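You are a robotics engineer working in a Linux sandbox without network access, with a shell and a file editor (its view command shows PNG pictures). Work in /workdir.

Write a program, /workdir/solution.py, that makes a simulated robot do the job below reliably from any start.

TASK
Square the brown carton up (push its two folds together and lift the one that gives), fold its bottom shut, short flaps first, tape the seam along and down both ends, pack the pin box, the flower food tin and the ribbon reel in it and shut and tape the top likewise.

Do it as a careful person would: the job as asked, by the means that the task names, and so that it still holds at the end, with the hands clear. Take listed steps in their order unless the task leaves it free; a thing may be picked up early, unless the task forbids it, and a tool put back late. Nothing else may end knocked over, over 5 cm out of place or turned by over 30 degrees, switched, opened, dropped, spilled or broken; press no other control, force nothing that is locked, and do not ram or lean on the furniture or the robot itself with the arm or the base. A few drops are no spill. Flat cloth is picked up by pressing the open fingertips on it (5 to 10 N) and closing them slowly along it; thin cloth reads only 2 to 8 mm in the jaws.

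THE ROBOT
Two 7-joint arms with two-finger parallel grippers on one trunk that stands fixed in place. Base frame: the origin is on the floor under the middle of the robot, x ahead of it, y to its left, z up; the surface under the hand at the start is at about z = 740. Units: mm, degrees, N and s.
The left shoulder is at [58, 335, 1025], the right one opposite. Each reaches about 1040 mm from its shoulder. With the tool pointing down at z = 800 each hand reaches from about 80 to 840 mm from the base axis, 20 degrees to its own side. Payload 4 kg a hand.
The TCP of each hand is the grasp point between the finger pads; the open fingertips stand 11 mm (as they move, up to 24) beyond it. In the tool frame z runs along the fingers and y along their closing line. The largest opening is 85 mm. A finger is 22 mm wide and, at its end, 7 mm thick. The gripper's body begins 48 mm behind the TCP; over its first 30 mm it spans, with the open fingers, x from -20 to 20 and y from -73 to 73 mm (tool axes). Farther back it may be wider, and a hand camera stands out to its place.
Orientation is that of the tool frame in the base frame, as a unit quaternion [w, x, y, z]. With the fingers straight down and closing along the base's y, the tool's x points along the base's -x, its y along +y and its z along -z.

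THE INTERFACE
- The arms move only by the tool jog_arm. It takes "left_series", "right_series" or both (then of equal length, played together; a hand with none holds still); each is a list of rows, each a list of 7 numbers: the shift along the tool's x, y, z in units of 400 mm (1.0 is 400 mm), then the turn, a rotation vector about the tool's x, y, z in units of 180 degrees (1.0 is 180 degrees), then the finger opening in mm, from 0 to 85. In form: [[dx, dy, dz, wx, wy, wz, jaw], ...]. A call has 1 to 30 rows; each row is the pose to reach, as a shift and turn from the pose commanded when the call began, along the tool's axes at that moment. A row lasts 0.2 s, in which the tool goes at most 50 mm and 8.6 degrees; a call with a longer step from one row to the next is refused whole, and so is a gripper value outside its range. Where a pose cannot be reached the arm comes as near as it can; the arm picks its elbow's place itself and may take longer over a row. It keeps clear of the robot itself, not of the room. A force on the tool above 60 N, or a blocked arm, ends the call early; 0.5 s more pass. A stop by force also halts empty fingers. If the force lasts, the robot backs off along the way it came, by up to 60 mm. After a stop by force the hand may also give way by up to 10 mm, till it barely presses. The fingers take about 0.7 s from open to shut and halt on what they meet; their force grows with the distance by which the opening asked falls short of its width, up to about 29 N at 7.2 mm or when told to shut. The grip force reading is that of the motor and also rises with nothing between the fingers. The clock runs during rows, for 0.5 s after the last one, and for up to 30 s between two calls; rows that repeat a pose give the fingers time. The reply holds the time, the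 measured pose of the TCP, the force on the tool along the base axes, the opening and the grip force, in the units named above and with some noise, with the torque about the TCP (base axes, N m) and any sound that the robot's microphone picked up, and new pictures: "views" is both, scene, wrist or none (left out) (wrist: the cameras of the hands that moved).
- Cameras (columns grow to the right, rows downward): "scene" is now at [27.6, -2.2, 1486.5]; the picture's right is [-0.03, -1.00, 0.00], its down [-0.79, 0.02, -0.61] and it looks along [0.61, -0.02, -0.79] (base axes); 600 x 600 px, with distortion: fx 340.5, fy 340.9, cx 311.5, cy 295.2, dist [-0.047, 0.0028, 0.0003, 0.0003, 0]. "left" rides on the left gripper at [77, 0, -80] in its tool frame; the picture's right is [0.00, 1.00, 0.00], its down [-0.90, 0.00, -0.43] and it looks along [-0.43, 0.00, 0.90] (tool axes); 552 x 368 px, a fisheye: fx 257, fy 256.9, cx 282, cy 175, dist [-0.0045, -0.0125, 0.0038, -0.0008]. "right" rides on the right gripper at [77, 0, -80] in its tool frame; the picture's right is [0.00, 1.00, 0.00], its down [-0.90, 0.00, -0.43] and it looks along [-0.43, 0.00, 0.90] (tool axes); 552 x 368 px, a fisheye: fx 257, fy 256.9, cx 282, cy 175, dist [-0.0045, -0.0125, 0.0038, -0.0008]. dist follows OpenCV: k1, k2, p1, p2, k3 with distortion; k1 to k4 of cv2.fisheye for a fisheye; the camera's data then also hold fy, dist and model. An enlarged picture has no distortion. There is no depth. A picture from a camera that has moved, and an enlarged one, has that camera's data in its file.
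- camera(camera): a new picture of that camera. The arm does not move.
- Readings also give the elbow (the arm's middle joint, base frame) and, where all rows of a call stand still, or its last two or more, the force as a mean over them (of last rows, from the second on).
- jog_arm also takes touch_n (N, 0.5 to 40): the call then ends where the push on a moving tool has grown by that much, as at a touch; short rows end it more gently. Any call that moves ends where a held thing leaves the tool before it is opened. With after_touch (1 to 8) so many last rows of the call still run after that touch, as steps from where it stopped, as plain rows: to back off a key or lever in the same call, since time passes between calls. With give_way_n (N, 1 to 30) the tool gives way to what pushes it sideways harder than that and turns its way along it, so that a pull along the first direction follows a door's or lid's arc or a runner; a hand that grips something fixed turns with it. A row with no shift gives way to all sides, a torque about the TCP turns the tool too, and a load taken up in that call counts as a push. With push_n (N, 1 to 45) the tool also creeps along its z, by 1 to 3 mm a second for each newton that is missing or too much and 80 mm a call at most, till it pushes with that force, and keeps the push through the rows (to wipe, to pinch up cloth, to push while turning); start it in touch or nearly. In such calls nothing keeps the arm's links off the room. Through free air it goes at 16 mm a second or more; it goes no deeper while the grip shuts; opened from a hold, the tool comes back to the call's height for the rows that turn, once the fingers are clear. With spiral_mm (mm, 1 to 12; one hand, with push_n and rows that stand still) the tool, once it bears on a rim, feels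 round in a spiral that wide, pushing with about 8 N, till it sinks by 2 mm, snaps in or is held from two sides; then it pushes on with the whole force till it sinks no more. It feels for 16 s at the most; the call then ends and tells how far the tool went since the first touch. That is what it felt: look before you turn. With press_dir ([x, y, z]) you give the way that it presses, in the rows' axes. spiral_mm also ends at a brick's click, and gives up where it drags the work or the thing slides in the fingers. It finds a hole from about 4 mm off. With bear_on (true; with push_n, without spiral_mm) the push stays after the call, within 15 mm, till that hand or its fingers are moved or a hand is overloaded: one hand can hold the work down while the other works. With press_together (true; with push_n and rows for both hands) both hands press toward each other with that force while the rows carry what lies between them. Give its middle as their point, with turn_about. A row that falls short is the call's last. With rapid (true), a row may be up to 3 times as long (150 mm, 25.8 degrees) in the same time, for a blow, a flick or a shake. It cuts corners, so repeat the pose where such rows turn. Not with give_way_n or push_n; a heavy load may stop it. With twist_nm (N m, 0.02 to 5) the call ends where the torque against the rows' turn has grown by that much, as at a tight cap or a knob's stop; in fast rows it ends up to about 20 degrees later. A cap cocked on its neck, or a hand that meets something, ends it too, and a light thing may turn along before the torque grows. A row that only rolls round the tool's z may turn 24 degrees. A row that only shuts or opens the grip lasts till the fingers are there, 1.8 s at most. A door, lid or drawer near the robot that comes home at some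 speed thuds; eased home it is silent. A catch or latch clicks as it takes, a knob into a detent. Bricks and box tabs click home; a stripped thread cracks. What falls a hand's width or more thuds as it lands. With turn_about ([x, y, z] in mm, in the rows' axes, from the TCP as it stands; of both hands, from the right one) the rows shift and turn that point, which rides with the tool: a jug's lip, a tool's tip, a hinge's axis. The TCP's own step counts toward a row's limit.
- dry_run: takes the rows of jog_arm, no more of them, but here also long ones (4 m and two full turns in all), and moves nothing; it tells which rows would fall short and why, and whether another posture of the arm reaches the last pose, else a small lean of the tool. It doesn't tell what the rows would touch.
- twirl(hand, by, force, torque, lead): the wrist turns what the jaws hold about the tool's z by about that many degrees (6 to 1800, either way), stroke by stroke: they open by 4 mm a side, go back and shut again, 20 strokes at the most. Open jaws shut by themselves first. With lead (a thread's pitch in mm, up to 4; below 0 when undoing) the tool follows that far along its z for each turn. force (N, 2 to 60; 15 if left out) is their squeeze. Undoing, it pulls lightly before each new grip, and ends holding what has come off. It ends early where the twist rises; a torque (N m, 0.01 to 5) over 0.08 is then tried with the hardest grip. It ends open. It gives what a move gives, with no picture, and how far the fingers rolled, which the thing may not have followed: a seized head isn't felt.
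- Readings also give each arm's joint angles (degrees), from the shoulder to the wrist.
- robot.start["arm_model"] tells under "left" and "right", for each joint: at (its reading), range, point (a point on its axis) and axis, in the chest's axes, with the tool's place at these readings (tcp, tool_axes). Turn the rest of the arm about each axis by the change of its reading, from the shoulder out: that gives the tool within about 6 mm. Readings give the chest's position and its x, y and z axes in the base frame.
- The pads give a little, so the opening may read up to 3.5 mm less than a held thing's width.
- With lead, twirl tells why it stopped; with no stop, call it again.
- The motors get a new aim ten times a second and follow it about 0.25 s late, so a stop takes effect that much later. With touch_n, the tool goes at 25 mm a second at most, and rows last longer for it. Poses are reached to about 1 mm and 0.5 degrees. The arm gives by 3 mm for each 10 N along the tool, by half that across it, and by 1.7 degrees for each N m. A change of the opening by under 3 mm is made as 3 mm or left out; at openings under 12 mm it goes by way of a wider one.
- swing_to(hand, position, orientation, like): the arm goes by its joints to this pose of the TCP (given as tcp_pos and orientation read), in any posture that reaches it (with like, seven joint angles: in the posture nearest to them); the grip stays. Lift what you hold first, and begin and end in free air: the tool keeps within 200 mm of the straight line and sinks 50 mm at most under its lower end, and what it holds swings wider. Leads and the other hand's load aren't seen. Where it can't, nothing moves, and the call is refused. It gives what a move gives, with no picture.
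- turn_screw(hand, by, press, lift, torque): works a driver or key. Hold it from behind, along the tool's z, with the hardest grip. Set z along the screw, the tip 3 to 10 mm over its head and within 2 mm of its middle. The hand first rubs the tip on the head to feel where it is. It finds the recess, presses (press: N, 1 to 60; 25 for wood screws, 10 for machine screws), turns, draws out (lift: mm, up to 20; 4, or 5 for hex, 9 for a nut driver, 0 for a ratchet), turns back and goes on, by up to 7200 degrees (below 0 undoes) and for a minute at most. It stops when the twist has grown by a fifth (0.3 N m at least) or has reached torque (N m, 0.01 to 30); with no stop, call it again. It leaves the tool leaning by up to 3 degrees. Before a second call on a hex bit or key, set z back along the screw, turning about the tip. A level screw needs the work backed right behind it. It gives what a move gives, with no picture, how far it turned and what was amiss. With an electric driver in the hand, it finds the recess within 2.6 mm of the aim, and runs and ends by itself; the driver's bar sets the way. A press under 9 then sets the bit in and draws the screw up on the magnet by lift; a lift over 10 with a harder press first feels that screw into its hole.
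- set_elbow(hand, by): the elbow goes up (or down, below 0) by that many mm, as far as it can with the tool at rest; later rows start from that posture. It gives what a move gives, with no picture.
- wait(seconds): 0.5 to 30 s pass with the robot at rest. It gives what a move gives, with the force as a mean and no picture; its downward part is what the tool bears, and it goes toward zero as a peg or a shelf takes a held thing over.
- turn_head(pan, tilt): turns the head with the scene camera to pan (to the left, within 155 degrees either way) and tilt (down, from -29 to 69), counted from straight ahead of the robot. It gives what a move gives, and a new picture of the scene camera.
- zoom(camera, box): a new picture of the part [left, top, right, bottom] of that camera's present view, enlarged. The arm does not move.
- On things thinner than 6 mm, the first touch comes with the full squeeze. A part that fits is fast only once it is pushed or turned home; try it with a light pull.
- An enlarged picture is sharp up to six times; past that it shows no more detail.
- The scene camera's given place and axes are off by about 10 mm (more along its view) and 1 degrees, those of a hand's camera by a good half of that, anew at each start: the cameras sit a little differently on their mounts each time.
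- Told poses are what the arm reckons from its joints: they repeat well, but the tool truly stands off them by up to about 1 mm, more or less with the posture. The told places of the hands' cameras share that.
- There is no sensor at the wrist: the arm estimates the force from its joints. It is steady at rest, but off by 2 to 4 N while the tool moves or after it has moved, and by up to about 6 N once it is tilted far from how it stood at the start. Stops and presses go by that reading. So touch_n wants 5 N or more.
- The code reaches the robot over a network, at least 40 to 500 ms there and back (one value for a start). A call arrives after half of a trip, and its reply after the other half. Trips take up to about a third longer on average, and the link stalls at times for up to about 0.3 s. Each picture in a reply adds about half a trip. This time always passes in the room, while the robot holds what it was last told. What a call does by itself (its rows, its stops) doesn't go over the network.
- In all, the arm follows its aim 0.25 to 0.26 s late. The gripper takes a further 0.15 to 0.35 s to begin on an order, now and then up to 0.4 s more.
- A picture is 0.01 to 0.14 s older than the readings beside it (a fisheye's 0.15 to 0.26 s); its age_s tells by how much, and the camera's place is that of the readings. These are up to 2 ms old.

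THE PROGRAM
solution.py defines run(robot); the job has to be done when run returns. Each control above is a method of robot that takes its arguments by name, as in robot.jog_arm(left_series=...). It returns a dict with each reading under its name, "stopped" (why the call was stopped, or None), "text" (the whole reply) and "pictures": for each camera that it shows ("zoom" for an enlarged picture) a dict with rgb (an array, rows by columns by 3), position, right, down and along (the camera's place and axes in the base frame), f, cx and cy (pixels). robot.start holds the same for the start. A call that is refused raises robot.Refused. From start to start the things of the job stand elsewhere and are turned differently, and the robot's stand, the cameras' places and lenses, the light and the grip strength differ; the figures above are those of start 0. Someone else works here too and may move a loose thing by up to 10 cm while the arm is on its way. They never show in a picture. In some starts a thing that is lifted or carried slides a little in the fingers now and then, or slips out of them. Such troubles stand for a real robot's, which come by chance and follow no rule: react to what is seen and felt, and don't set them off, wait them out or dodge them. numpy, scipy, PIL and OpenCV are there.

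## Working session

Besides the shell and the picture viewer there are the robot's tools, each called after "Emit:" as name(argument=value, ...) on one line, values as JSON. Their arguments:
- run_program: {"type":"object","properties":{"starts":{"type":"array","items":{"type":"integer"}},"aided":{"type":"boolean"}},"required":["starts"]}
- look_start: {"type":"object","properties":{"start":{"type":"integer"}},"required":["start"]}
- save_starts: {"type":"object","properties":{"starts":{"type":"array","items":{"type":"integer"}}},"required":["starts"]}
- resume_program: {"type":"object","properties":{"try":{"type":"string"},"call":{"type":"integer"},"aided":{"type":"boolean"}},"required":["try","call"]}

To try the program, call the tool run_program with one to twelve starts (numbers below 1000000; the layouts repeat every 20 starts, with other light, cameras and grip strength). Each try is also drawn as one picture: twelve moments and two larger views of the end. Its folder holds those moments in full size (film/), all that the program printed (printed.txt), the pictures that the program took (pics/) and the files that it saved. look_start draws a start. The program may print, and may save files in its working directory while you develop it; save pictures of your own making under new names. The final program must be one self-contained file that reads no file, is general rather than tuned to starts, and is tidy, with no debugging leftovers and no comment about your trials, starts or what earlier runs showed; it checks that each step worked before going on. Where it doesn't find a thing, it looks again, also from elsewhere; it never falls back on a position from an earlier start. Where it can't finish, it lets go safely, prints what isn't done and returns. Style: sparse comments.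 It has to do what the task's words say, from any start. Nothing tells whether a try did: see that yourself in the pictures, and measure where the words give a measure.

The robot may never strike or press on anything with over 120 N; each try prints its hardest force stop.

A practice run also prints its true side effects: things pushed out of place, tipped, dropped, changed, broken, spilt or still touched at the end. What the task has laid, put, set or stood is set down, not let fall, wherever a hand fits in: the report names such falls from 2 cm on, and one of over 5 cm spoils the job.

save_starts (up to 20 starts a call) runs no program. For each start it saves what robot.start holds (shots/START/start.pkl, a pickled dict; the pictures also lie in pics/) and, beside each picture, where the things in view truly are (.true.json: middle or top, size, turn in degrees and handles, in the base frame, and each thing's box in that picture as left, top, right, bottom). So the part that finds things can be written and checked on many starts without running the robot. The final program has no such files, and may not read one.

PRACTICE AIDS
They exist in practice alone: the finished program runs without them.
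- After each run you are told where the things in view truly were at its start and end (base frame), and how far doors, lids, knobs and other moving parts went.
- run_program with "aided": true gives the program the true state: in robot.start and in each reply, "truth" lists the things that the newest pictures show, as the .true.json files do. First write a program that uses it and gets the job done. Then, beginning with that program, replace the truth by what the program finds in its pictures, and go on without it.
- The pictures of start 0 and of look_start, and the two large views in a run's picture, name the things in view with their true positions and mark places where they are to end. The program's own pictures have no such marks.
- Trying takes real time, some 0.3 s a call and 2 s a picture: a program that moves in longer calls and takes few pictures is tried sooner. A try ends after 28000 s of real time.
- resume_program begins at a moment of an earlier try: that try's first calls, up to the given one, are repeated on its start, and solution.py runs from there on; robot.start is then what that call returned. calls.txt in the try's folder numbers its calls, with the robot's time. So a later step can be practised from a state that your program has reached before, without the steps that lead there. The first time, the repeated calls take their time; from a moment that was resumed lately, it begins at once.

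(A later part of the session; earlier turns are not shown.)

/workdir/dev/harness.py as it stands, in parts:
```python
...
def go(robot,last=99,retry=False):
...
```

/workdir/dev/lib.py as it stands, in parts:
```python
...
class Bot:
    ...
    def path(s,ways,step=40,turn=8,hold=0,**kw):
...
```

View /workdir/m.png

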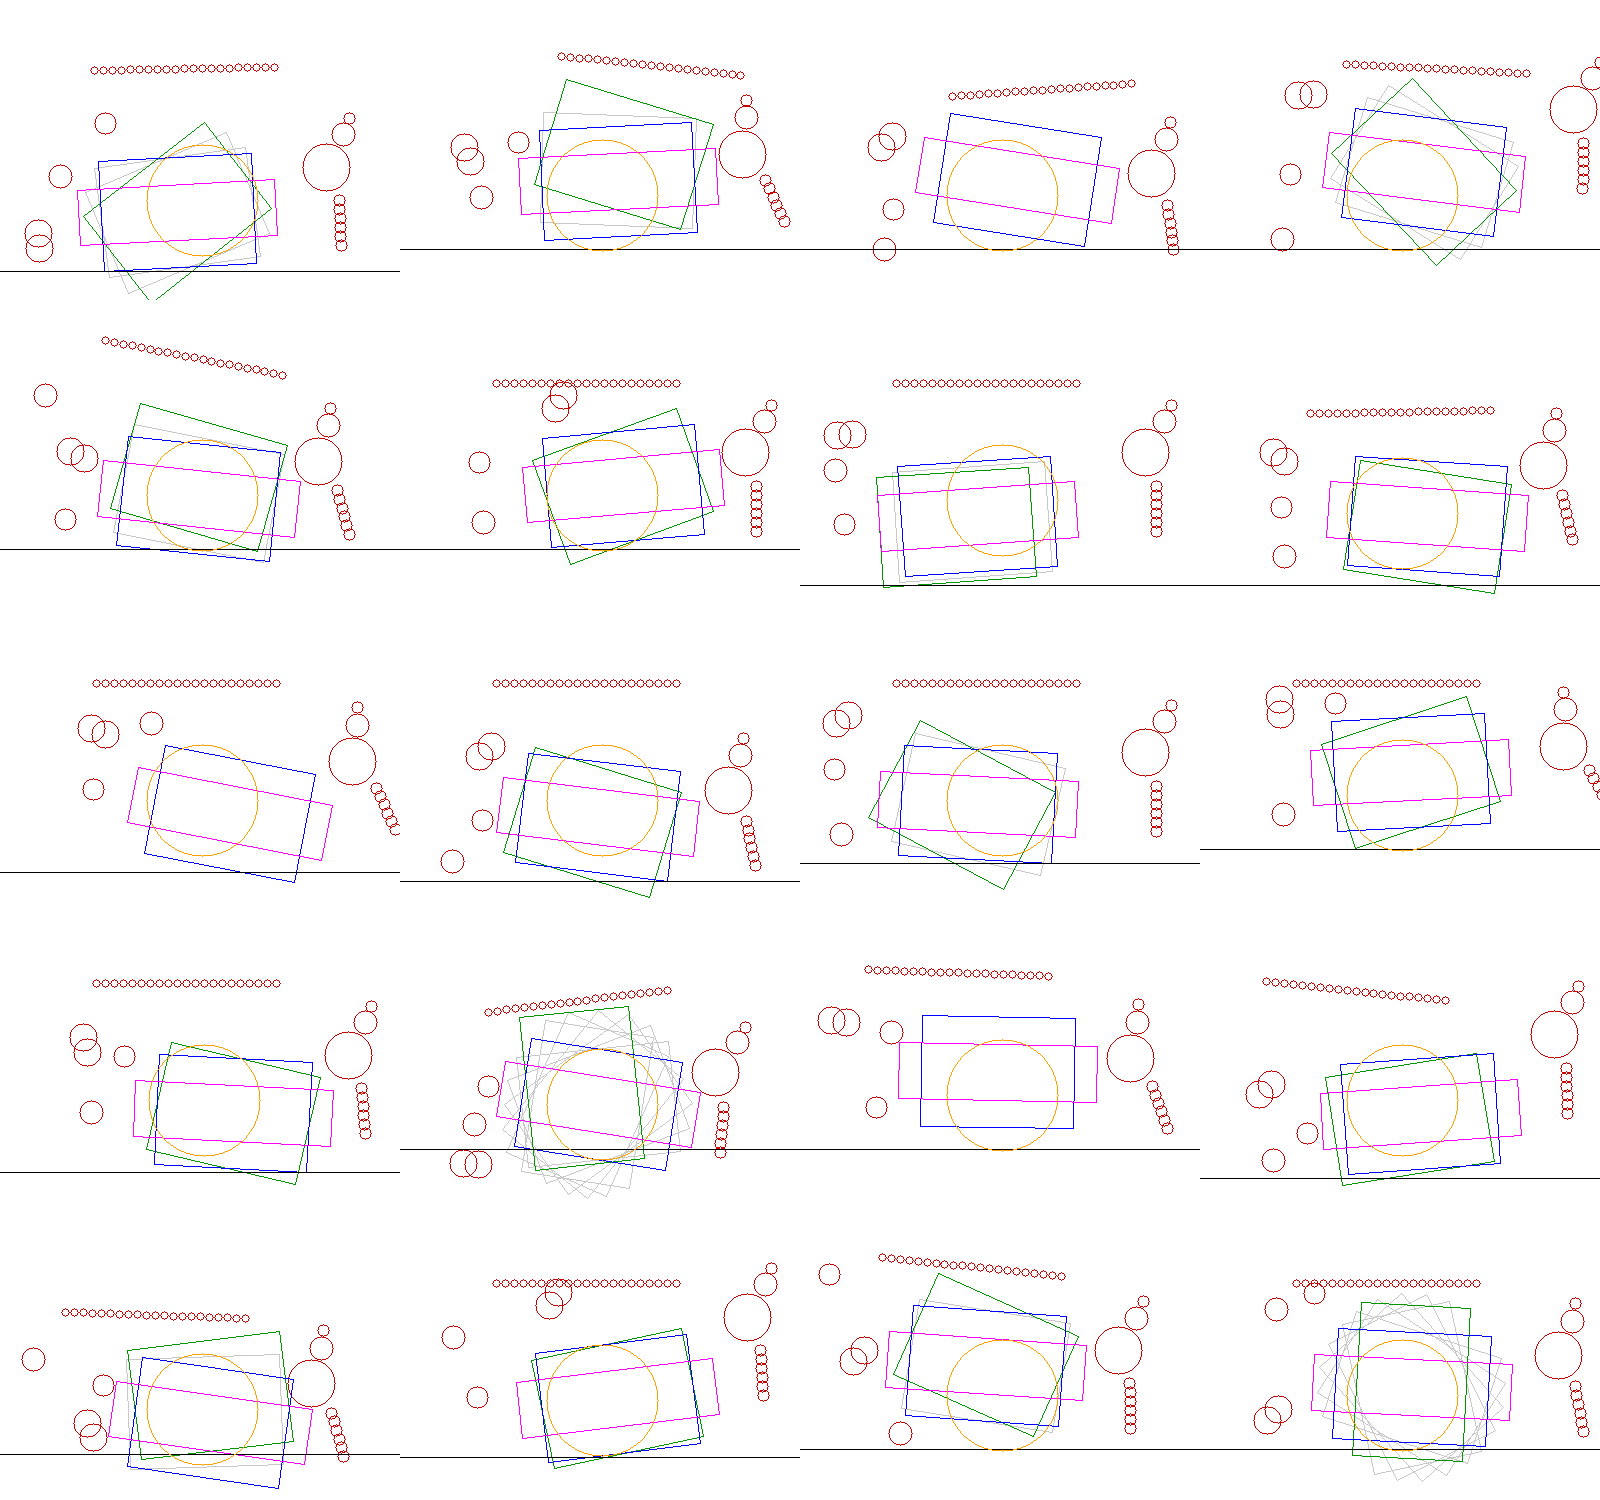

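```bash
cd /workdir; cat > solution.py <<'EOF'
import sys; sys.path.insert(0,'/workdir/dev')
from harness import *
def run(robot): go(robot,5)
EOF
```

```text
(no output)
```

Emit:
run_program(starts=[0,13,16,3], aided=true)

```text
start 0: the program ran to its end; ended at 136 s after 50 calls; force stops 0; side effects: none; picture: runs/038_start0/film.png
truly, at the start (base frame, mm): brown carton middle [439.0, -25.0, 742.0], turned -52.0 degrees; pin box middle [419.0, 228.0, 754.0], turned 4.0 degrees; brown carton inside top [404.0, -52.0, 813.0], turned -52.0 degrees; flower food tin middle [679.0, 79.0, 760.0], turned 15.0 degrees; ribbon reel middle [563.0, 179.0, 755.0], turned -91.0 degrees; brown carton back wall middle [525.0, -135.0, 751.0], turned to 178.0 degrees (shut 90.0, open 0.0); brown carton back bottom flap middle [457.0, -188.0, 751.0], turned to 0.0 degrees (shut 90.0, open 0.0); brown carton back top flap middle [593.0, -81.0, 751.0], turned to 0.0 degrees (shut 90.0, open 0.0); brown carton front bottom flap middle [371.0, -78.0, 742.0], turned to 0.0 degrees (shut 90.0, open 0.0); brown carton left bottom flap middle [355.0, -52.0, 748.0], turned to 0.0 degrees (shut 90.0, open 0.0); brown carton left wall middle [420.0, -1.0, 748.0], turned to 2.0 degrees (shut 90.0, open 0.0); brown carton left top flap middle [485.0, 50.0, 748.0], turned to 0.0 degrees (shut 90.0, open 0.0); red tape gun middle [548.0, -420.0, 769.0], turned 3.0 degrees; brown carton front top flap middle [507.0, 29.0, 742.0], turned to 0.0 degrees (shut 90.0, open 0.0); carton leaflet middle [883.0, -95.0, 873.0], turned -89.0 degrees
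truly, at the end (base frame, mm): brown carton middle [460.0, 169.0, 742.0], turned -84.0 degrees; pin box middle [411.0, 291.0, 754.0], turned 6.0 degrees; brown carton inside top [416.0, 164.0, 813.0], turned -84.0 degrees; flower food tin middle [679.0, 79.0, 760.0], turned 15.0 degrees; ribbon reel middle [556.0, 305.0, 755.0], turned -94.0 degrees; brown carton left wall middle [455.0, 215.0, 789.0], turned to 38.8 degrees (shut 90.0, open 0.0); brown carton left top flap middle [537.0, 223.0, 789.0], turned to 0.4 degrees (shut 90.0, open 0.0); brown carton back wall middle [471.0, 60.0, 833.0], turned to 141.2 degrees (shut 90.0, open 0.0); brown carton back top flap middle [557.0, 69.0, 833.0], turned to 0.0 degrees (shut 90.0, open 0.0); brown carton left bottom flap middle [373.0, 207.0, 789.0], turned to 0.0 degrees (shut 90.0, open 0.0); brown carton back bottom flap middle [385.0, 52.0, 833.0], turned to 0.0 degrees (shut 90.0, open 0.0); red tape gun middle [548.0, -420.0, 769.0], turned 3.0 degrees; brown carton front top flap middle [546.0, 177.0, 743.0], turned to 1.3 degrees (shut 90.0, open 0.0); brown carton front bottom flap middle [374.0, 160.0, 742.0], turned to 0.2 degrees (shut 90.0, open 0.0); brown carton right wall middle [476.0, 14.0, 786.0], turned to 38.8 degrees (shut 90.0, open 0.0); brown carton right top flap middle [558.0, 22.0, 786.0], turned to -0.0 degrees (shut 90.0, open 0.0)
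truly, parts that move: brown carton back wall turns from 90 (shut) to 0 (open) degrees: 178 at the start, 84.4 to 178 on the way, 141.2 at the end; brown carton back bottom flap turns from 90 (shut) to 0 (open) degrees: 0 at the start, 0 to 0 on the way, 0 at the end; brown carton back top flap turns from 90 (shut) to 0 (open) degrees: 0 at the start, 0 to 0 on the way, 0 at the end; brown carton front bottom flap turns from 90 (shut) to 0 (open) degrees: 0 at the start, 0 to 0.3 on the way, 0.2 at the end; brown carton left bottom flap turns from 90 (shut) to 0 (open) degrees: 0 at the start, 0 to 0 on the way, 0 at the end; brown carton left wall turns from 90 (shut) to 0 (open) degrees: 2 at the start, 2 to 95.6 on the way, 38.8 at the end; brown carton left top flap turns from 90 (shut) to 0 (open) degrees: 0 at the start, 0 to 0.4 on the way, 0.4 at the end; brown carton front top flap turns from 90 (shut) to 0 (open) degrees: 0 at the start, 0 to 1.3 on the way, 1.3 at the end
== 0 calibrate the camera  t=1.2 real=0
  mount [  0.8   2.9 -22.7  -0.3   0.9  -1.7]
== 1 find the things  t=9.3 real=20
  [17] z05 1.18 carton [436.8 -23.5 813.5] yaw -50.6 skew 2 folds ?/?/0/? ?/?/?/0 
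  [17] z06 1.10 tape gun [ 548.6 -420.   769. ] yaw 3.1 ERR [0.6 0.  0. ] 0.1 
  [17] z07 1.55 pin box [418.8 227.9 754. ] yaw 4.0 ERR [-0.2 -0.1  0. ] 0.0 
  [17] z08 1.75 ribbon reel [563.4 178.6 755. ] yaw 0.0 ERR [ 0.4 -0.4  0. ] 0.0 
  [17] z09 1.67 flower food tin [679.2  78.6 760. ] yaw 0.0 ERR [ 0.2 -0.4  0. ] 0.0 
  edge 312 leaflet [791.8 -95.6 872. ] white [157.7 157.6 152.6]
== 2 square the carton up  t=17.0 real=95
  [52] z10 1.37 carton [439.3 -24.2 813.5] yaw -51.8 skew 2 ERR [ 0.3  0.8 -0.2] [0.  0.  0.1] true skew 2 folds 0/?/0/0 0/?/0/0 
  [64] z12 1.44 carton [474.8 -10.5 813.5] yaw -82.8 skew 2 ERR [ 0.8  0.5 -0.2] [0.  0.  0.3] true skew 2 folds ?/?/0/? ?/?/?/? 
  [71] z13 1.43 carton [474.8 -10.5 813.5] yaw -82.8 skew 2 ERR [ 0.8  0.5 -0.2] [0.  0.  0.3] true skew 2 folds 0/?/0/0 0/?/0/0 
  [96] z14 1.32 carton [477.2 -11.6 813.5] yaw -83.3 skew 38 ERR [ 2.   1.5 -3.2] [-1.7 -0.2 -0.2] true skew 38 folds 0/0/0/0 0/?/0/0 
  [134] z15 -0.03 carton [477.2 -11.6 813.5] yaw -83.3 skew 89 ERR [  17.2 -180.6   -0.2] [0.  0.  0.9] true skew 38 folds 0/?/0/0 1/0/0/0 FAILED
FAILED the carton is not where it was
Traceback (most recent call last):
  File "/workdir/dev/prog.py", line 958, in square
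    self.bend_over()
    ~~~~~~~~~~~~~~^^
  File "/workdir/dev/prog.py", line 950, in bend_over
    self.measure_skew(self.locate(carton), (*range(35, 80, 5), *range(80, 98, 2)))
                      ~~~~~~~~~~~^^^^^^^^
  File "/workdir/dev/harness.py", line 60, in g
    try: r=f(*a)
           ~^^^^
  File "/workdir/dev/prog.py", line 758, in locate
    raise Failed(f'the {thing.name} is not where it was')
prog.Failed: the carton is not where it was

start 13: the program ran to its end; ended at 188 s after 70 calls; force stops 0; side effects: none; picture: runs/038_start13/film.png
truly, at the start (base frame, mm): brown carton middle [467.0, -98.0, 742.0], turned 6.0 degrees; pin box middle [368.0, 156.0, 754.0], turned -93.0 degrees; brown carton inside top [472.0, -142.0, 813.0], turned 6.0 degrees; flower food tin middle [541.0, 117.0, 760.0], turned 106.0 degrees; ribbon reel middle [456.0, 149.0, 755.0], turned -159.0 degrees; brown carton back top flap middle [597.0, 4.0, 751.0], turned to 0.0 degrees (shut 90.0, open 0.0); brown carton left bottom flap middle [446.0, -183.0, 748.0], turned to 0.0 degrees (shut 90.0, open 0.0); brown carton left wall middle [437.0, -101.0, 748.0], turned to 2.0 degrees (shut 90.0, open 0.0); brown carton front top flap middle [458.0, -12.0, 742.0], turned to 0.0 degrees (shut 90.0, open 0.0); brown carton front bottom flap middle [477.0, -183.0, 742.0], turned to 0.0 degrees (shut 90.0, open 0.0); brown carton left top flap middle [428.0, -19.0, 748.0], turned to 0.0 degrees (shut 90.0, open 0.0); brown carton back bottom flap middle [616.0, -168.0, 751.0], turned to 0.0 degrees (shut 90.0, open 0.0); brown carton back wall middle [606.0, -82.0, 751.0], turned to 178.0 degrees (shut 90.0, open 0.0); red tape gun middle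 [536.0, -392.0, 769.0], turned -5.0 degrees; carton leaflet middle [811.0, -71.0, 873.0], turned -83.0 degrees
truly, at the end (base frame, mm): brown carton middle [504.0, 124.0, 742.0], turned -94.0 degrees; pin box middle [345.0, 239.0, 754.0], turned -42.0 degrees; brown carton inside top [459.0, 127.0, 813.0], turned -94.0 degrees; flower food tin middle [551.0, 247.0, 760.0], turned 113.0 degrees; ribbon reel middle [456.0, 254.0, 755.0], turned -139.0 degrees; brown carton left wall middle [507.0, 168.0, 786.0], turned to 35.9 degrees (shut 90.0, open 0.0); brown carton left bottom flap middle [425.0, 174.0, 786.0], turned to 0.3 degrees (shut 90.0, open 0.0); brown carton back wall middle [496.0, 11.0, 828.0], turned to 144.1 degrees (shut 90.0, open 0.0); brown carton left top flap middle [589.0, 162.0, 786.0], turned to 0.3 degrees (shut 90.0, open 0.0); brown carton back bottom flap middle [410.0, 17.0, 827.0], turned to 0.4 degrees (shut 90.0, open 0.0); red tape gun middle [536.0, -393.0, 769.0], turned -5.0 degrees; brown carton back top flap middle [582.0, 5.0, 828.0], turned to 0.0 degrees (shut 90.0, open 0.0); brown carton front bottom flap middle [418.0, 130.0, 742.0], turned to 0.1 degrees (shut 90.0, open 0.0); brown carton front top flap middle [590.0, 118.0, 742.0], turned to 0.2 degrees (shut 90.0, open 0.0); brown carton right wall middle [493.0, -33.0, 783.0], turned to 35.9 degrees (shut 90.0, open 0.0); brown carton right bottom flap middle [410.0, -27.0, 783.0], turned to -0.0 degrees (shut 90.0, open 0.0)
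truly, parts that move: brown carton back top flap turns from 90 (shut) to 0 (open) degrees: 0 at the start, 0 to 0 on the way, 0 at the end; brown carton left bottom flap turns from 90 (shut) to 0 (open) degrees: 0 at the start, 0 to 0.3 on the way, 0.3 at the end; brown carton left wall turns from 90 (shut) to 0 (open) degrees: 2 at the start, 2 to 95.5 on the way, 35.9 at the end; brown carton front top flap turns from 90 (shut) to 0 (open) degrees: 0 at the start, 0 to 0.2 on the way, 0.2 at the end; brown carton front bottom flap turns from 90 (shut) to 0 (open) degrees: 0 at the start, 0 to 0.1 on the way, 0.1 at the end; brown carton left top flap turns from 90 (shut) to 0 (open) degrees: 0 at the start, 0 to 0.5 on the way, 0.3 at the end; brown carton back bottom flap turns from 90 (shut) to 0 (open) degrees: 0 at the start, 0 to 0.7 on the way, 0.4 at the end; brown carton back wall turns from 90 (shut) to 0 (open) degrees: 178 at the start, 84.5 to 178 on the way, 144.1 at the end
== 0 calibrate the camera  t=1.3 real=0
  mount [ 1.4  1.1 20.2  0.5  0.7  0.6]
== 1 find the things  t=10.4 real=22
  [18] z05 1.46 carton [467.6 -98.  813.5] yaw 6.3 skew 2 folds 0/?/?/0 ?/?/?/? 
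  [18] z06 1.20 tape gun [ 537.  -392.1  769. ] yaw -4.4 ERR [ 1.  -0.1  0. ] 0.6 
  [18] z07 1.74 pin box [367.8 156.1 754. ] yaw 86.9 ERR [-0.2  0.1  0. ] -0.1 
  [18] z08 1.82 ribbon reel [456.3 148.6 755. ] yaw 0.0 ERR [ 0.3 -0.4  0. ] 0.0 
  [18] z09 1.71 flower food tin [541.2 117.3 760. ] yaw 0.0 ERR [0.2 0.3 0. ] 0.0 
  edge 312 leaflet [720.9 -81.1 872. ] white [130.  127.  125.2]
== 2 square the carton up  t=18.4 real=105
  [57] z10 1.16 carton [467.6 -97.4 813.5] yaw 6.3 skew 2 ERR [ 0.6  0.6 -0.2] [ 0.   0.  -0.1] true skew 2 folds 0/?/0/0 0/?/0/0 
  [70] z12 1.46 carton [447.6 -70.9 813.5] yaw -39.9 skew 2 ERR [-0.4  0.1 -0.2] [ 0.   0.  -0.1] folds ?/?/0/? ?/?/?/? 
  [79] z13 1.29 carton [447.6 -70.9 813.5] yaw -39.9 skew 2 ERR [-0.4  0.1 -0.2] [ 0.   0.  -0.1] true skew 2 folds 0/?/0/0 0/?/0/0 
  [92] z15 1.49 carton [481.5 -59.4 813.5] yaw -89.1 skew 2 ERR [ 0.5 -0.4 -0.2] [ 0.   0.  -0.2] folds ?/?/0/? ?/?/0/? 
  [101] z16 1.33 carton [481.4 -59.7 813.5] yaw -89.0 skew 2 ERR [ 0.4 -0.7 -0.2] [ 0.   0.  -0.2] true skew 2 folds 0/?/0/0 0/?/0/0 
  [111] z18 1.48 carton [487.9 -60.  813.5] yaw -93.5 skew 2 ERR [ 0.9  0.  -0.2] [ 0.  0. -0.] folds ?/?/0/? ?/?/0/? 
  [120] z19 1.48 carton [487.9 -60.  813.5] yaw -93.5 skew 2 ERR [ 0.9  0.  -0.2] [ 0.  0. -0.] true skew 2 folds 0/?/0/0 0/?/0/0 
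  [147] z20 1.42 carton [491.  -61.5 813.5] yaw -93.9 skew 38 ERR [ 2.1  0.9 -2.2] [-1.1  0.1 -0.4] true skew 39 folds 0/0/0/0 0/?/0/0 
  [185] z21 -0.04 carton [491.  -61.5 813.5] yaw -93.9 skew 89 ERR [ -13.  -185.5   -0.2] [0.  0.  0.1] true skew 35 folds 0/0/0/0 0/?/0/0 FAILED
FAILED the carton is not where it was
Traceback (most recent call last):
  File "/workdir/dev/prog.py", line 958, in square
    self.bend_over()
    ~~~~~~~~~~~~~~^^
  File "/workdir/dev/prog.py", line 950, in bend_over
    self.measure_skew(self.locate(carton), (*range(35, 80, 5), *range(80, 98, 2)))
                      ~~~~~~~~~~~^^^^^^^^
  File "/workdir/dev/harness.py", line 60, in g
    try: r=f(*a)
           ~^^^^
  File "/workdir/dev/prog.py", line 758, in locate
    raise Failed(f'the {thing.name} is not where it was')
prog.Failed: the carton is not where it was

start 16: the program crashed; ended at 17 s after 9 calls; force stops 0; side effects: none; picture: runs/038_start16/film.png
truly, at the start (base frame, mm): brown carton middle [511.0, -84.0, 742.0], turned -83.0 degrees; pin box middle [443.0, 114.0, 754.0], turned -156.0 degrees; brown carton inside top [467.0, -89.0, 813.0], turned -83.0 degrees; flower food tin middle [543.0, 85.0, 760.0], turned -176.0 degrees; ribbon reel middle [601.0, 239.0, 755.0], turned -6.0 degrees; brown carton back wall middle [528.0, -223.0, 751.0], turned to 178.0 degrees (shut 90.0, open 0.0); brown carton back bottom flap middle [442.0, -233.0, 751.0], turned to 0.0 degrees (shut 90.0, open 0.0); brown carton back top flap middle [614.0, -212.0, 751.0], turned to 0.0 degrees (shut 90.0, open 0.0); red tape gun middle [515.0, -395.0, 769.0], turned 16.0 degrees; brown carton front bottom flap middle [426.0, -94.0, 742.0], turned to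 0.0 degrees (shut 90.0, open 0.0); brown carton left wall middle [508.0, -54.0, 748.0], turned to 2.0 degrees (shut 90.0, open 0.0); brown carton left bottom flap middle [426.0, -64.0, 748.0], turned to 0.0 degrees (shut 90.0, open 0.0); brown carton front top flap middle [597.0, -73.0, 742.0], turned to 0.0 degrees (shut 90.0, open 0.0); brown carton left top flap middle [589.0, -44.0, 748.0], turned to 0.0 degrees (shut 90.0, open 0.0); carton leaflet middle [780.0, -33.0, 873.0], turned -92.0 degrees
truly, at the end (base frame, mm): brown carton middle [511.0, -84.0, 742.0], turned -83.0 degrees; pin box middle [443.0, 114.0, 754.0], turned -156.0 degrees; brown carton inside top [467.0, -89.0, 813.0], turned -83.0 degrees; flower food tin middle [543.0, 85.0, 760.0], turned -176.0 degrees; ribbon reel middle [601.0, 239.0, 755.0], turned -6.0 degrees; red tape gun middle [515.0, -395.0, 769.0], turned 16.0 degrees; orange napkin middle [424.0, -663.0, 760.0], its own corners [[451.0, -688.0, 745.0], [498.0, -729.0, 751.0], [360.0, -686.0, 753.0], [357.0, -595.0, 744.0]], 16% lying open; square dish middle [432.0, -660.0, 755.0], turned -90.0 degrees; brown carton right bottom flap middle [450.0, -262.0, 744.0], turned to -0.0 degrees (shut 90.0, open 0.0); brown carton back bottom flap middle [442.0, -233.0, 751.0], turned to 0.0 degrees (shut 90.0, open 0.0); brown carton back wall middle [528.0, -223.0, 751.0], turned to 178.0 degrees (shut 90.0, open 0.0); red rose middle [624.0, -615.0, 754.0], turned -63.0 degrees; brown carton right top flap middle [614.0, -243.0, 744.0], turned to -0.0 degrees (shut 90.0, open 0.0); taped posy middle [519.0, 676.0, 795.0], turned 90.0 degrees; brown carton back top flap middle [614.0, -212.0, 751.0], turned to 0.0 degrees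 (shut 90.0, open 0.0); short dinner candle middle [587.0, 675.0, 810.0], turned 90.0 degrees
truly, parts that move: brown carton back wall turns from 90 (shut) to 0 (open) degrees: 178 at the start, 178 to 178 on the way, 178 at the end; brown carton back bottom flap turns from 90 (shut) to 0 (open) degrees: 0 at the start, 0 to 0 on the way, 0 at the end; brown carton back top flap turns from 90 (shut) to 0 (open) degrees: 0 at the start, 0 to 0 on the way, 0 at the end; brown carton front bottom flap turns from 90 (shut) to 0 (open) degrees: 0 at the start, 0 to 0 on the way, 0 at the end; brown carton left wall turns from 90 (shut) to 0 (open) degrees: 2 at the start, 2 to 2 on the way, 2 at the end; brown carton left bottom flap turns from 90 (shut) to 0 (open) degrees: 0 at the start, 0 to 0 on the way, 0 at the end; brown carton front top flap turns from 90 (shut) to 0 (open) degrees: 0 at the start, 0 to 0 on the way, 0 at the end; brown carton left top flap turns from 90 (shut) to 0 (open) degrees: 0 at the start, 0 to 0 on the way, 0 at the end
== 0 calibrate the camera  t=1.3 real=0
  mount [ 7.7 -1.9 14.5 -0.4 -0.5 -0.6]
== 1 find the things  t=9.6 real=20
/workdir/dev/prog.py:459: RuntimeWarning: invalid value encountered in divide
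  tints = colours / colours.sum(1, keepdims=True)
  return _methods._mean(a, axis=axis, dtype=dtype,
  ret = um.true_divide(
Traceback (most recent call last):
  File "solution.py", line 3, in run
    def run(robot): go(robot,5)
                    ~~^^^^^^^^^
  File "/workdir/dev/harness.py", line 107, in go
    else: f(*a)
          ~^^^^
  File "/workdir/dev/prog.py", line 728, in survey
    self.find(thing, picture)
    ~~~~~~~~~^^^^^^^^^^^^^^^^
  File "/workdir/dev/prog.py", line 737, in find
    place = picture.search(thing)
  File "/workdir/dev/prog.py", line 424, in search
    return self.fit(thing.model, self.best(thing.model, places), 8, min(thing.symmetry, 4))
                                 ~~~~~~~~~^^^^^^^^^^^^^^^^^^^^^
  File "/workdir/dev/prog.py", line 408, in best
    return max(places, key=lambda place: self.score(model, place))
ValueError: max() iterable argument is empty

start 3: the program ran to its end; ended at 141 s after 49 calls; force stops 0; side effects: none; picture: runs/038_start3/film.png
truly, at the start (base frame, mm): pin box middle [744.0, 79.0, 754.0], turned 94.0 degrees; brown carton inside top [593.0, -104.0, 813.0], turned -137.0 degrees; flower food tin middle [567.0, 114.0, 760.0], turned 166.0 degrees; ribbon reel middle [423.0, 131.0, 755.0], turned 137.0 degrees; brown carton back wall middle [521.0, -232.0, 751.0], turned to 178.0 degrees (shut 90.0, open 0.0); brown carton back bottom flap middle [462.0, -169.0, 751.0], turned to 0.0 degrees (shut 90.0, open 0.0); brown carton back top flap middle [580.0, -295.0, 751.0], turned to 0.0 degrees (shut 90.0, open 0.0); brown carton front bottom flap middle [564.0, -74.0, 742.0], turned to 0.0 degrees (shut 90.0, open 0.0); brown carton left wall middle [645.0, -116.0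, 748.0], turned to 2.0 degrees (shut 90.0, open 0.0); brown carton front top flap middle [682.0, -200.0, 742.0], turned to 0.0 degrees (shut 90.0, open 0.0); brown carton left bottom flap middle [589.0, -56.0, 748.0], turned to 0.0 degrees (shut 90.0, open 0.0); brown carton left top flap middle [701.0, -176.0, 748.0], turned to 0.0 degrees (shut 90.0, open 0.0); red tape gun middle [676.0, -522.0, 769.0], turned -1.0 degrees; carton leaflet middle [883.0, -216.0, 873.0], turned -93.0 degrees
truly, at the end (base frame, mm): brown carton middle [618.0, 63.0, 742.0], turned -101.0 degrees; pin box middle [779.0, 170.0, 754.0], turned 65.0 degrees; brown carton inside top [574.0, 72.0, 813.0], turned -101.0 degrees; flower food tin middle [581.0, 198.0, 760.0], turned 160.0 degrees; ribbon reel middle [423.0, 131.0, 755.0], turned 137.0 degrees; brown carton left bottom flap middle [546.0, 124.0, 788.0], turned to 0.4 degrees (shut 90.0, open 0.0); brown carton left wall middle [627.0, 108.0, 788.0], turned to 37.9 degrees (shut 90.0, open 0.0); brown carton back bottom flap middle [512.0, -28.0, 832.0], turned to 0.0 degrees (shut 90.0, open 0.0); brown carton back wall middle [597.0, -45.0, 832.0], turned to 142.1 degrees (shut 90.0, open 0.0); brown carton left top flap middle [708.0, 92.0, 788.0], turned to 0.3 degrees (shut 90.0, open 0.0); brown carton front bottom flap middle [533.0, 80.0, 742.0], turned to 0.1 degrees (shut 90.0, open 0.0); brown carton back top flap middle [681.0, -62.0, 831.0], turned to 0.5 degrees (shut 90.0, open 0.0); red tape gun middle [676.0, -522.0, 769.0], turned -1.0 degrees; brown carton right bottom flap middle [507.0, -74.0, 785.0], turned to -0.0 degrees (shut 90.0, open 0.0); brown carton front top flap middle [703.0, 47.0, 742.0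], turned to 0.1 degrees (shut 90.0, open 0.0); brown carton right wall middle [588.0, -90.0, 785.0], turned to 37.9 degrees (shut 90.0, open 0.0)
truly, parts that move: brown carton back wall turns from 90 (shut) to 0 (open) degrees: 178 at the start, 85.8 to 178 on the way, 142.1 at the end; brown carton back bottom flap turns from 90 (shut) to 0 (open) degrees: 0 at the start, 0 to 0 on the way, 0 at the end; brown carton back top flap turns from 90 (shut) to 0 (open) degrees: 0 at the start, 0 to 0.5 on the way, 0.5 at the end; brown carton front bottom flap turns from 90 (shut) to 0 (open) degrees: 0 at the start, 0 to 0.1 on the way, 0.1 at the end; brown carton left wall turns from 90 (shut) to 0 (open) degrees: 2 at the start, 2 to 94.2 on the way, 37.9 at the end; brown carton front top flap turns from 90 (shut) to 0 (open) degrees: 0 at the start, 0 to 0.1 on the way, 0.1 at the end; brown carton left bottom flap turns from 90 (shut) to 0 (open) degrees: 0 at the start, 0 to 0.4 on the way, 0.4 at the end; brown carton left top flap turns from 90 (shut) to 0 (open) degrees: 0 at the start, 0 to 0.3 on the way, 0.3 at the end
== 0 calibrate the camera  t=1.1 real=0
  mount [ 3.3  9.6 -3.5  0.4  0.4  1.3]
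== 1 find the things  t=9.5 real=19
  [17] z05 0.78 carton [ 619.4 -136.2  813.5] yaw -134.5 skew 2 ERR [-3.6  0.8 -0.2] [0.  0.  2.6] folds ?/0/0/? ?/0/0/? 
  [17] z06 1.13 tape gun [ 676.6 -521.6  769. ] yaw -0.8 ERR [0.6 0.4 0. ] 0.2 
  [17] z07 1.66 pin box [745.3  79.  754. ] yaw 94.3 ERR [ 1.3 -0.   0. ] 0.3 
  [17] z08 1.78 ribbon reel [424.  131.6 755. ] yaw 0.0 ERR [1.  0.6 0. ] 0.0 
  [17] z09 1.67 flower food tin [567.  113.9 760. ] yaw 0.0 ERR [ 0.  -0.1  0. ] 0.0 
  edge 362 leaflet [ 791.5 -211.6  872. ] white [151.1 149.7 150.6]
== 2 square the carton up  t=17.2 real=101
  [55] z10 1.35 carton [ 623.6 -136.7  813.5] yaw -136.9 skew 2 ERR [ 0.6  0.3 -0.2] [0.  0.  0.1] true skew 2 folds 0/0/0/0 0/0/0/0 
  [67] z12 1.43 carton [ 583.8 -115.3  813.5] yaw -101.0 skew 2 ERR [ 0.8  0.7 -0.2] [ 0.   0.  -0.1] folds ?/0/0/? ?/?/0/? 
  [76] z13 1.42 carton [ 583.8 -115.   813.5] yaw -101.0 skew 2 ERR [ 0.8  1.  -0.2] [ 0.   0.  -0.1] true skew 2 folds 0/0/0/0 0/?/0/0 
  [101] z14 1.36 carton [ 585.6 -114.7  813.5] yaw -100.8 skew 38 ERR [ 1.6  1.3 -0.2] [0.  0.  0.2] true skew 39 folds 0/0/0/0 0/0/0/0 
  [139] z15 -0.08 carton [ 585.6 -114.7  813.5] yaw -100.8 skew 89 ERR [ -32.4 -177.7   -0.2] [0.  0.  0.2] true skew 37 folds 0/0/0/0 0/?/0/0 FAILED
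FAILED the carton is not where it was
Traceback (most recent call last):
  File "/workdir/dev/prog.py", line 958, in square
    self.bend_over()
    ~~~~~~~~~~~~~~^^
  File "/workdir/dev/prog.py", line 950, in bend_over
    self.measure_skew(self.locate(carton), (*range(35, 80, 5), *range(80, 98, 2)))
                      ~~~~~~~~~~~^^^^^^^^
  File "/workdir/dev/harness.py", line 60, in g
    try: r=f(*a)
           ~^^^^
  File "/workdir/dev/prog.py", line 758, in locate
    raise Failed(f'the {thing.name} is not where it was')
prog.Failed: the carton is not where it was
```

```bash
cd /workdir; tail -22 runs/038_start0/moves.txt | cut -c1-260; grep -l "vee" runs/*/solution.py dev/*.py; grep -n "def vee" -A28 dev/steps.py
```

```text
[70.0] stand_by:807>fly:590 | l12 [484 189 963] F[0. 0. 2.] M[8 13 8] w0.0 q[3 25 -22 92 10 65 -118] | r12 [484 -351 963] F[-1.6 -2.8 1. ] M[26 -19 -9] w0.0 q[-17 22 -19 97 8 63 -95] !! left joints allow a turn about the tool's z of: [340.0, -70.0] // right jo
[71.4] approach:797>fly:590 | l4 [460 110 833] F[0.3 -0.6 1.7] M[-14 4 0] w70.3 q[9 35 -22 106 9 37 -131] | r4 [508 -272 837] F[-1.9 -4.3 3.1] M[35 -24 -20] w70.8 q[-19 38 -24 101 0 45 -84] !! left joints allow a turn about the tool's z of: [360.0, -110.0] // 
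[73.7] <genexpr>:904>push_folds:888 | l1 [459 110 813] F[1.8 0. 3.5] M[21 31 23] w70.3 q[10 37 -20 107 10 34 -131] | r1 [508 -273 817] F[-2.2 -0.1 0.6] M[-3 -23 -10] w70.8 q[-18 40 -24 102 0 42 -83] !! left joints allow a turn about the tool's z of: [360.0, -1
[76.1] <genexpr>:904>push_folds:889 | l9 [460 109 768] F[-0.2 0.9 2.6] M[1 1 4] w70.3 q[12 42 -18 108 11 27 -132] | r9 [508 -271 772] F[-2.3 -1.9 2.5] M[24 -22 -16] w70.8 q[-18 46 -23 104 3 35 -84] !! left joints allow a turn about the tool's z of: [360.0, -11
[77.1] <genexpr>:904>push_folds:891 | l2 [460 109 758] F[0. 0.1 1.5] M[15 0 5] w70.3 q[13 43 -17 109 11 25 -132] | r2 [508 -272 762] F[-0.8 -1.8 2.6] M[9 3 -14] w70.8 q[-18 47 -23 104 3 34 -84] !! left joints allow a turn about the tool's z of: [360.0, -110.0]
[79.2] <genexpr>:904>push_folds:892 | l8 [461 100 758] F[-1.8 23.1 7.5] M[65 22 -3] w71.2 q[15 44 -16 107 12 28 -135] | r8 [508 -262 763] F[-0.5 -27. 0.7] M[4 -23 17] w71.2 q[-15 46 -21 104 3 33 -86] !! left joints allow a turn about the tool's z of: [360.0, -
[82.8] <genexpr>:904>push_folds:895 | l15 [461 100 758] F[-0.4 18.1 4. ] M[63 20 0] w70.8 q[15 44 -17 107 12 27 -134] | r15 [508 -256 799] F[-0.7 -21.3 2.3] M[25 -25 -3] w71.2 q[-15 42 -22 103 1 38 -86] !! left joints allow a turn about the tool's z of: [360.0
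[88.5] square:956>open_up:906 | l30 [460 106 760] F[1.7 2.3 1.8] M[-13 15 1] w70.3 q[-12 50 -36 117 10 10 -118] | r30 [495 -160 891] F[-2.6 -3.4 4.1] M[-5 -17 -11] w70.0 q[-5 33 -25 98 -2 49 -97] !! left joints allow a turn about the tool's z of: [350.0, -130.
[90.9] square:956>open_up:906 | l9 [460 107 760] F[1.1 4. 2. ] M[-15 14 0] w70.3 q[-12 50 -36 117 10 10 -118] | r9 [490 -117 895] F[-4.9 -6.8 23.6] M[72 20 -30] w73.2 q[0 33 -24 97 -3 48 -101] !! left joints allow a turn about the tool's z of: [350.0, -130.0] 
[93.6] square:956>open_up:908 | r13 [504 -240 839] F[-2.6 -2.4 1.2] M[22 -22 -10] w69.6 q[-14 38 -24 102 -1 44 -87] !! right joints allow a turn about the tool's z of: [140.0, -320.0] // stopped in row 12 (right hand): the held thing left the tool; the command
[94.9] square:956>open_up:908 | r3 [504 -250 826] F[-3.1 0.6 3.8] M[-26 -27 -14] w69.6 q[-16 39 -23 102 -1 42 -85] !! right joints allow a turn about the tool's z of: [140.0, -320.0]
[96.3] square:956>open_up:909 | r4 [511 -299 957] F[-0.1 -0.3 1. ] M[0 20 -12] w69.6 q[-23 29 -26 91 -3 64 -81] !! right joints allow a turn about the tool's z of: [110.0, -320.0]
[104.7] bend_over:934>fly:590 | r14 [507 -265 916] F[0.5 -2.1 0.5] M[-11 13 -11] w30.4 q[-56 74 -62 87 -8 68 21] !! right joints allow a turn about the tool's z of: [240.0, -210.0]
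[105.8] square:958>bend_over:935 | r2 [505 -255 842] F[-0.9 0.5 1.8] M[-33 4 -30] w30.4 q[-54 81 -59 87 -4 64 25] !! right joints allow a turn about the tool's z of: [240.0, -200.0]
[111.9] square:958>bend_over:941 | r25 [489 -111 878] F[-1.2 -8.6 8. ] M[14 -9 -46] w60.8 q[-33 54 -55 103 -5 38 4] !! right joints allow a turn about the tool's z of: [220.0, -230.0]
[113.5] square:958>bend_over:942 | l7 [455 152 832] F[0.9 0. 1.8] M[4 5 12] w70.3 q[-25 41 -45 117 7 22 -113] !! left joints allow a turn about the tool's z of: [350.0, -120.0] // stopped in row 4 (right hand): the held thing left the tool; the commanded pose 
[115.1] square:958>bend_over:942 | l5 [448 214 950] F[0.8 -0.4 2.3] M[8 16 0] w70.3 q[-46 29 -59 111 -1 45 -105] !! left joints allow a turn about the tool's z of: [350.0, -90.0]
[120.1] square:958>bend_over:943 | r22 [477 -9 838] F[-1.7 -1.5 -0.6] M[5 -4 -26] w67.6 q[7 43 -31 97 3 36 -25] !! right joints allow a turn about the tool's z of: [200.0, -250.0]
[125.0] square:958>bend_over:944 | r19 [489 -110 875] F[-0.1 -1.1 0.7] M[0 11 -37] w54.8 q[-32 54 -54 103 -6 38 5] !! right joints allow a turn about the tool's z of: [220.0, -230.0]
[127.0] square:958>bend_over:945 | r7 [492 -128 901] F[0.1 -1.6 0.2] M[-4 17 -32] w54.8 q[-35 52 -56 102 -6 43 4] !! right joints allow a turn about the tool's z of: [220.0, -230.0]
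[128.1] square:958>bend_over:946 | r3 [498 -188 961] F[-3.5 -2.5 -0.7] M[14 -7 -67] w54.8 q[-43 47 -59 96 -7 56 5] !! right joints allow a turn about the tool's z of: [210.0, -230.0]
[133.7] stand_by:807>fly:590 | l25 [483 203 963] F[0.2 0.6 1.5] M[8 16 -11] w70.3 q[-27 53 -89 93 53 87 25] | r25 [484 -337 964] F[-2.6 -0.9 1. ] M[-2 -15 -8] w54.8 q[-42 36 -67 96 35 72 57] !! left joints allow a turn about the tool's z of: [160.0, -240.0] //
runs/014_start2/solution.py
runs/015_start2/solution.py
runs/016_start2/solution.py
```

View /workdir/runs/038_start0/film.png

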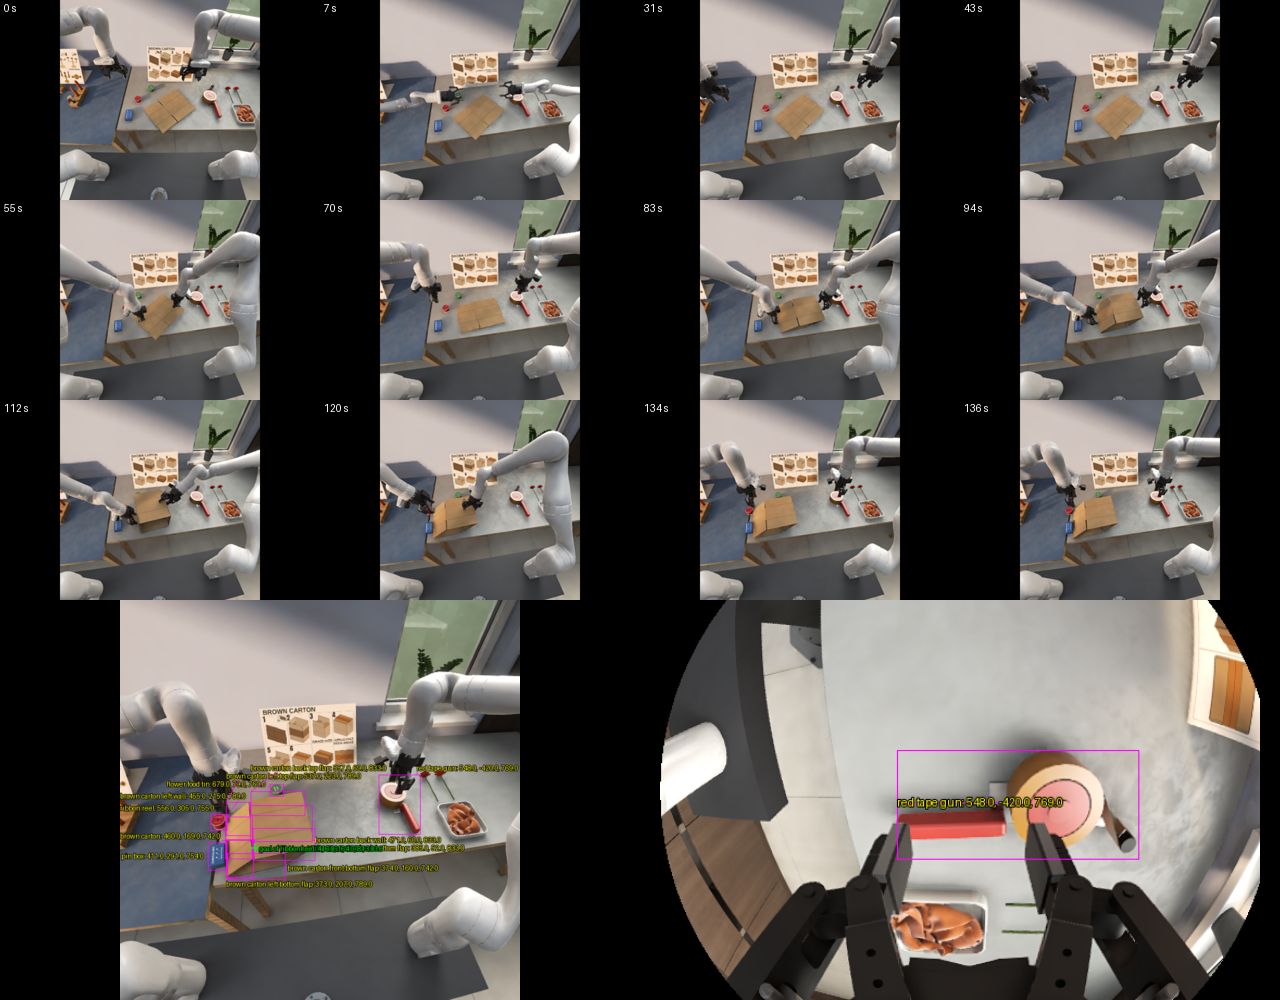

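```bash
cd /workdir; cat runs/016_start2/solution.py; cut -c1-250 runs/016_start2/printed.txt | head -50; echo; diff runs/015_start2/solution.py runs/016_start2/solution.py; cat runs/016_start2/calls.txt | head -40
```

```text
import sys,time; sys.path.insert(0,'/workdir/dev')
from lib import *
def run(robot):
    b=Bot(robot); t0=time.time()
    u=rot(Z,-99)@X; C=A(567,-101,740); h=np.cross(Z,u)
    def vee(a,back=0,dz=0):
        t=np.radians(a); r=35
        F=C+u*(100+140*np.cos(t))+Z*(3.8+140*np.sin(t)+dz)
        z=-(u*np.cos(t/2)+Z*np.sin(t/2))
        w=2*(r*np.sin(t/2)+3.9*np.cos(t/2))
        tip=F+z*(r*np.cos(t/2)-3.9*np.sin(t/2)-back)
        return tip-z*ext(w),frame(z,x=h),w
    P=C+u*0+Z*70
    def arc(a0,a1,dz):
        b.path({'right':[vee(a,0,dz) for a in np.linspace(a0,a1,int(abs(a1-a0)/3)+2)]},hold=3); b.show(str(a1))
    arc(125,140,-6); snap(b,P); print(b.truth['left wall']['now'])
    arc(140,110,-6); arc(110,90,-6); snap(b,P)
    b.path({'right':[vee(90,25)]},step=4); snap(b,P,tag='rel'); print(b.truth['left wall']['now'])
    b.path({'right':[vee(90,150)]})
    b.take(robot.wait(seconds=10)); snap(b,P,tag='rel'); print(b.truth['left wall']['now'])
    for k,v in b.truth.items():
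        if 'pivot' in v: d=np.array(v['pivot'])-A(*b.truth['brown carton']['centre'][:2],740); c=np.array(v['centre'])-A(*b.truth['brown carton']['centre'][:2],740); print(k,A(d@u,d@h,d[2]),A(c@u,c@h,c[2]))
state /workdir/runs/015_start2/state_66.3.pkl
[70] 140 | r [570 -99 847] F[-4.7 -5.5 21.3] w72
      rw=135 bw=45 lw=135 lbf=0 rbf=0 fbf=0 bbf=0 ltf=0 rtf=0 ftf=0 btf=0 bro:[570.0, -99.0, 742.0] y-99.0 t0 ins:[526.0, -92.0, 813.0] y-99.0 tNone
135.0
[72] 110 | r [ 565 -113  850] F[-0.1 -0.9  0.9] w66 STOP stopped in row 5 (right hand): the held thing left the tool
[75] 90 | r [ 552 -198  880] F[0.3 0.2 5.4] w56
      rw=93 bw=86 lw=93 lbf=0 rbf=0 fbf=0 bbf=0 ltf=0 rtf=0 ftf=0 btf=0 bro:[567.0, -107.0, 742.0] y-98.0 t0 ins:[523.0, -101.0, 813.0] y-98.0 tNone
    rel  rw=89 bw=90 lw=89 lbf=0 rbf=0 fbf=0 bbf=0 ltf=0 rtf=0 ftf=0 btf=0 bro:[567.0, -107.0, 742.0] y-98.0 t0 ins:[523.0, -101.0, 813.0] y-98.0 tNone
89.1
    rel  rw=89 bw=90 lw=89 lbf=0 rbf=0 fbf=0 bbf=0 ltf=0 rtf=0 btf=0 bro:[567.0, -107.0, 742.0] y-98.0 t0 ins:[523.0, -101.0, 813.0] y-98.0 tNone
89.1
right wall [100.1   0.7   3. ] [103.1   1.1  74. ]
left wall [-97.   -1.2 144. ] [-100.    -1.7   74. ]
right bottom flap [103.4 -45.4  73. ] [104.1 -81.7  73. ]
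left bottom flap [-99.7 -48.2  74. ] [-99.2 -83.5  74. ]
left top flap [-101.4   45.7   74. ] [-100.9   81.2   74. ]
right top flap [102.8  47.7  73. ] [102.3  83.   73. ]
back wall [102.1   1.  143. ] [  2.    0.3 145. ]
back bottom flap [  3.  -51.2 145. ] [  3.6 -86.5 145. ]
back top flap [  2.1  50.9 145. ] [  1.5  86.3 145. ]
front bottom flap [  0.9 -50.5   2. ] [  1.6 -86.8   2. ]

5,6c5
<     u=rot(Z,-99)@X; C=A(566,-102,740); h=np.cross(Z,u)
<     def lean(s,a): return frame(-Z*np.cos(np.radians(a))+s*u*np.sin(np.radians(a)),x=-s*u)
---
>     u=rot(Z,-99)@X; C=A(567,-101,740); h=np.cross(Z,u)
17,24c16,22
<     for dz in (-4,-6,-8):
<         b.path({'right':[vee(90,0,dz)]},hold=3); b.show(dz)
<         if b.force('right')[2]>10: break
<     b.move('left',b.p['left']-u*130+Z*180,lean(1,20))
<     arc(90,105,dz); snap(b,P); arc(105,125,dz+2); snap(b,P)
<     for a in (110,100,90,80):
<         arc(a+10,a,3); snap(b,P)
<     b.path({'right':[vee(80,30)]},step=3); snap(b,P,tag='rel')
---
>     arc(125,140,-6); snap(b,P); print(b.truth['left wall']['now'])
>     arc(140,110,-6); arc(110,90,-6); snap(b,P)
>     b.path({'right':[vee(90,25)]},step=4); snap(b,P,tag='rel'); print(b.truth['left wall']['now'])
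>     b.path({'right':[vee(90,150)]})
>     b.take(robot.wait(seconds=10)); snap(b,P,tag='rel'); print(b.truth['left wall']['now'])
>     for k,v in b.truth.items():
>         if 'pivot' in v: d=np.array(v['pivot'])-A(*b.truth['brown carton']['centre'][:2],740); c=np.array(v['centre'])-A(*b.truth['brown carton']['centre'][:2],740); print(k,A(d@u,d@h,d[2]),A(c@u,c@h,c[2]))
1 1.3 s jog_arm
2 8.1 s jog_arm
3 10.2 s jog_arm
4 12.6 s jog_arm
5 15.0 s jog_arm
6 16.5 s jog_arm
7 18.1 s jog_arm
8 20.6 s jog_arm
9 22.5 s jog_arm
10 25.3 s jog_arm
11 25.6 s camera
12 26.0 s zoom
13 29.1 s jog_arm
14 29.4 s zoom
15 32.5 s jog_arm
16 32.8 s zoom
17 35.3 s jog_arm
18 35.6 s zoom
19 37.5 s jog_arm
20 43.5 s jog_arm
21 43.8 s camera
22 44.2 s zoom
23 46.5 s jog_arm
24 51.2 s jog_arm
25 53.4 s jog_arm
26 54.9 s jog_arm
27 56.5 s jog_arm
28 59.2 s jog_arm
29 62.5 s jog_arm
30 62.8 s camera
31 63.2 s zoom
32 66.3 s jog_arm
33 69.6 s jog_arm
34 69.9 s camera
35 70.4 s zoom
36 72.2 s jog_arm
37 75.4 s jog_arm
38 75.6 s zoom
39 78.2 s jog_arm
40 78.4 s zoom
```

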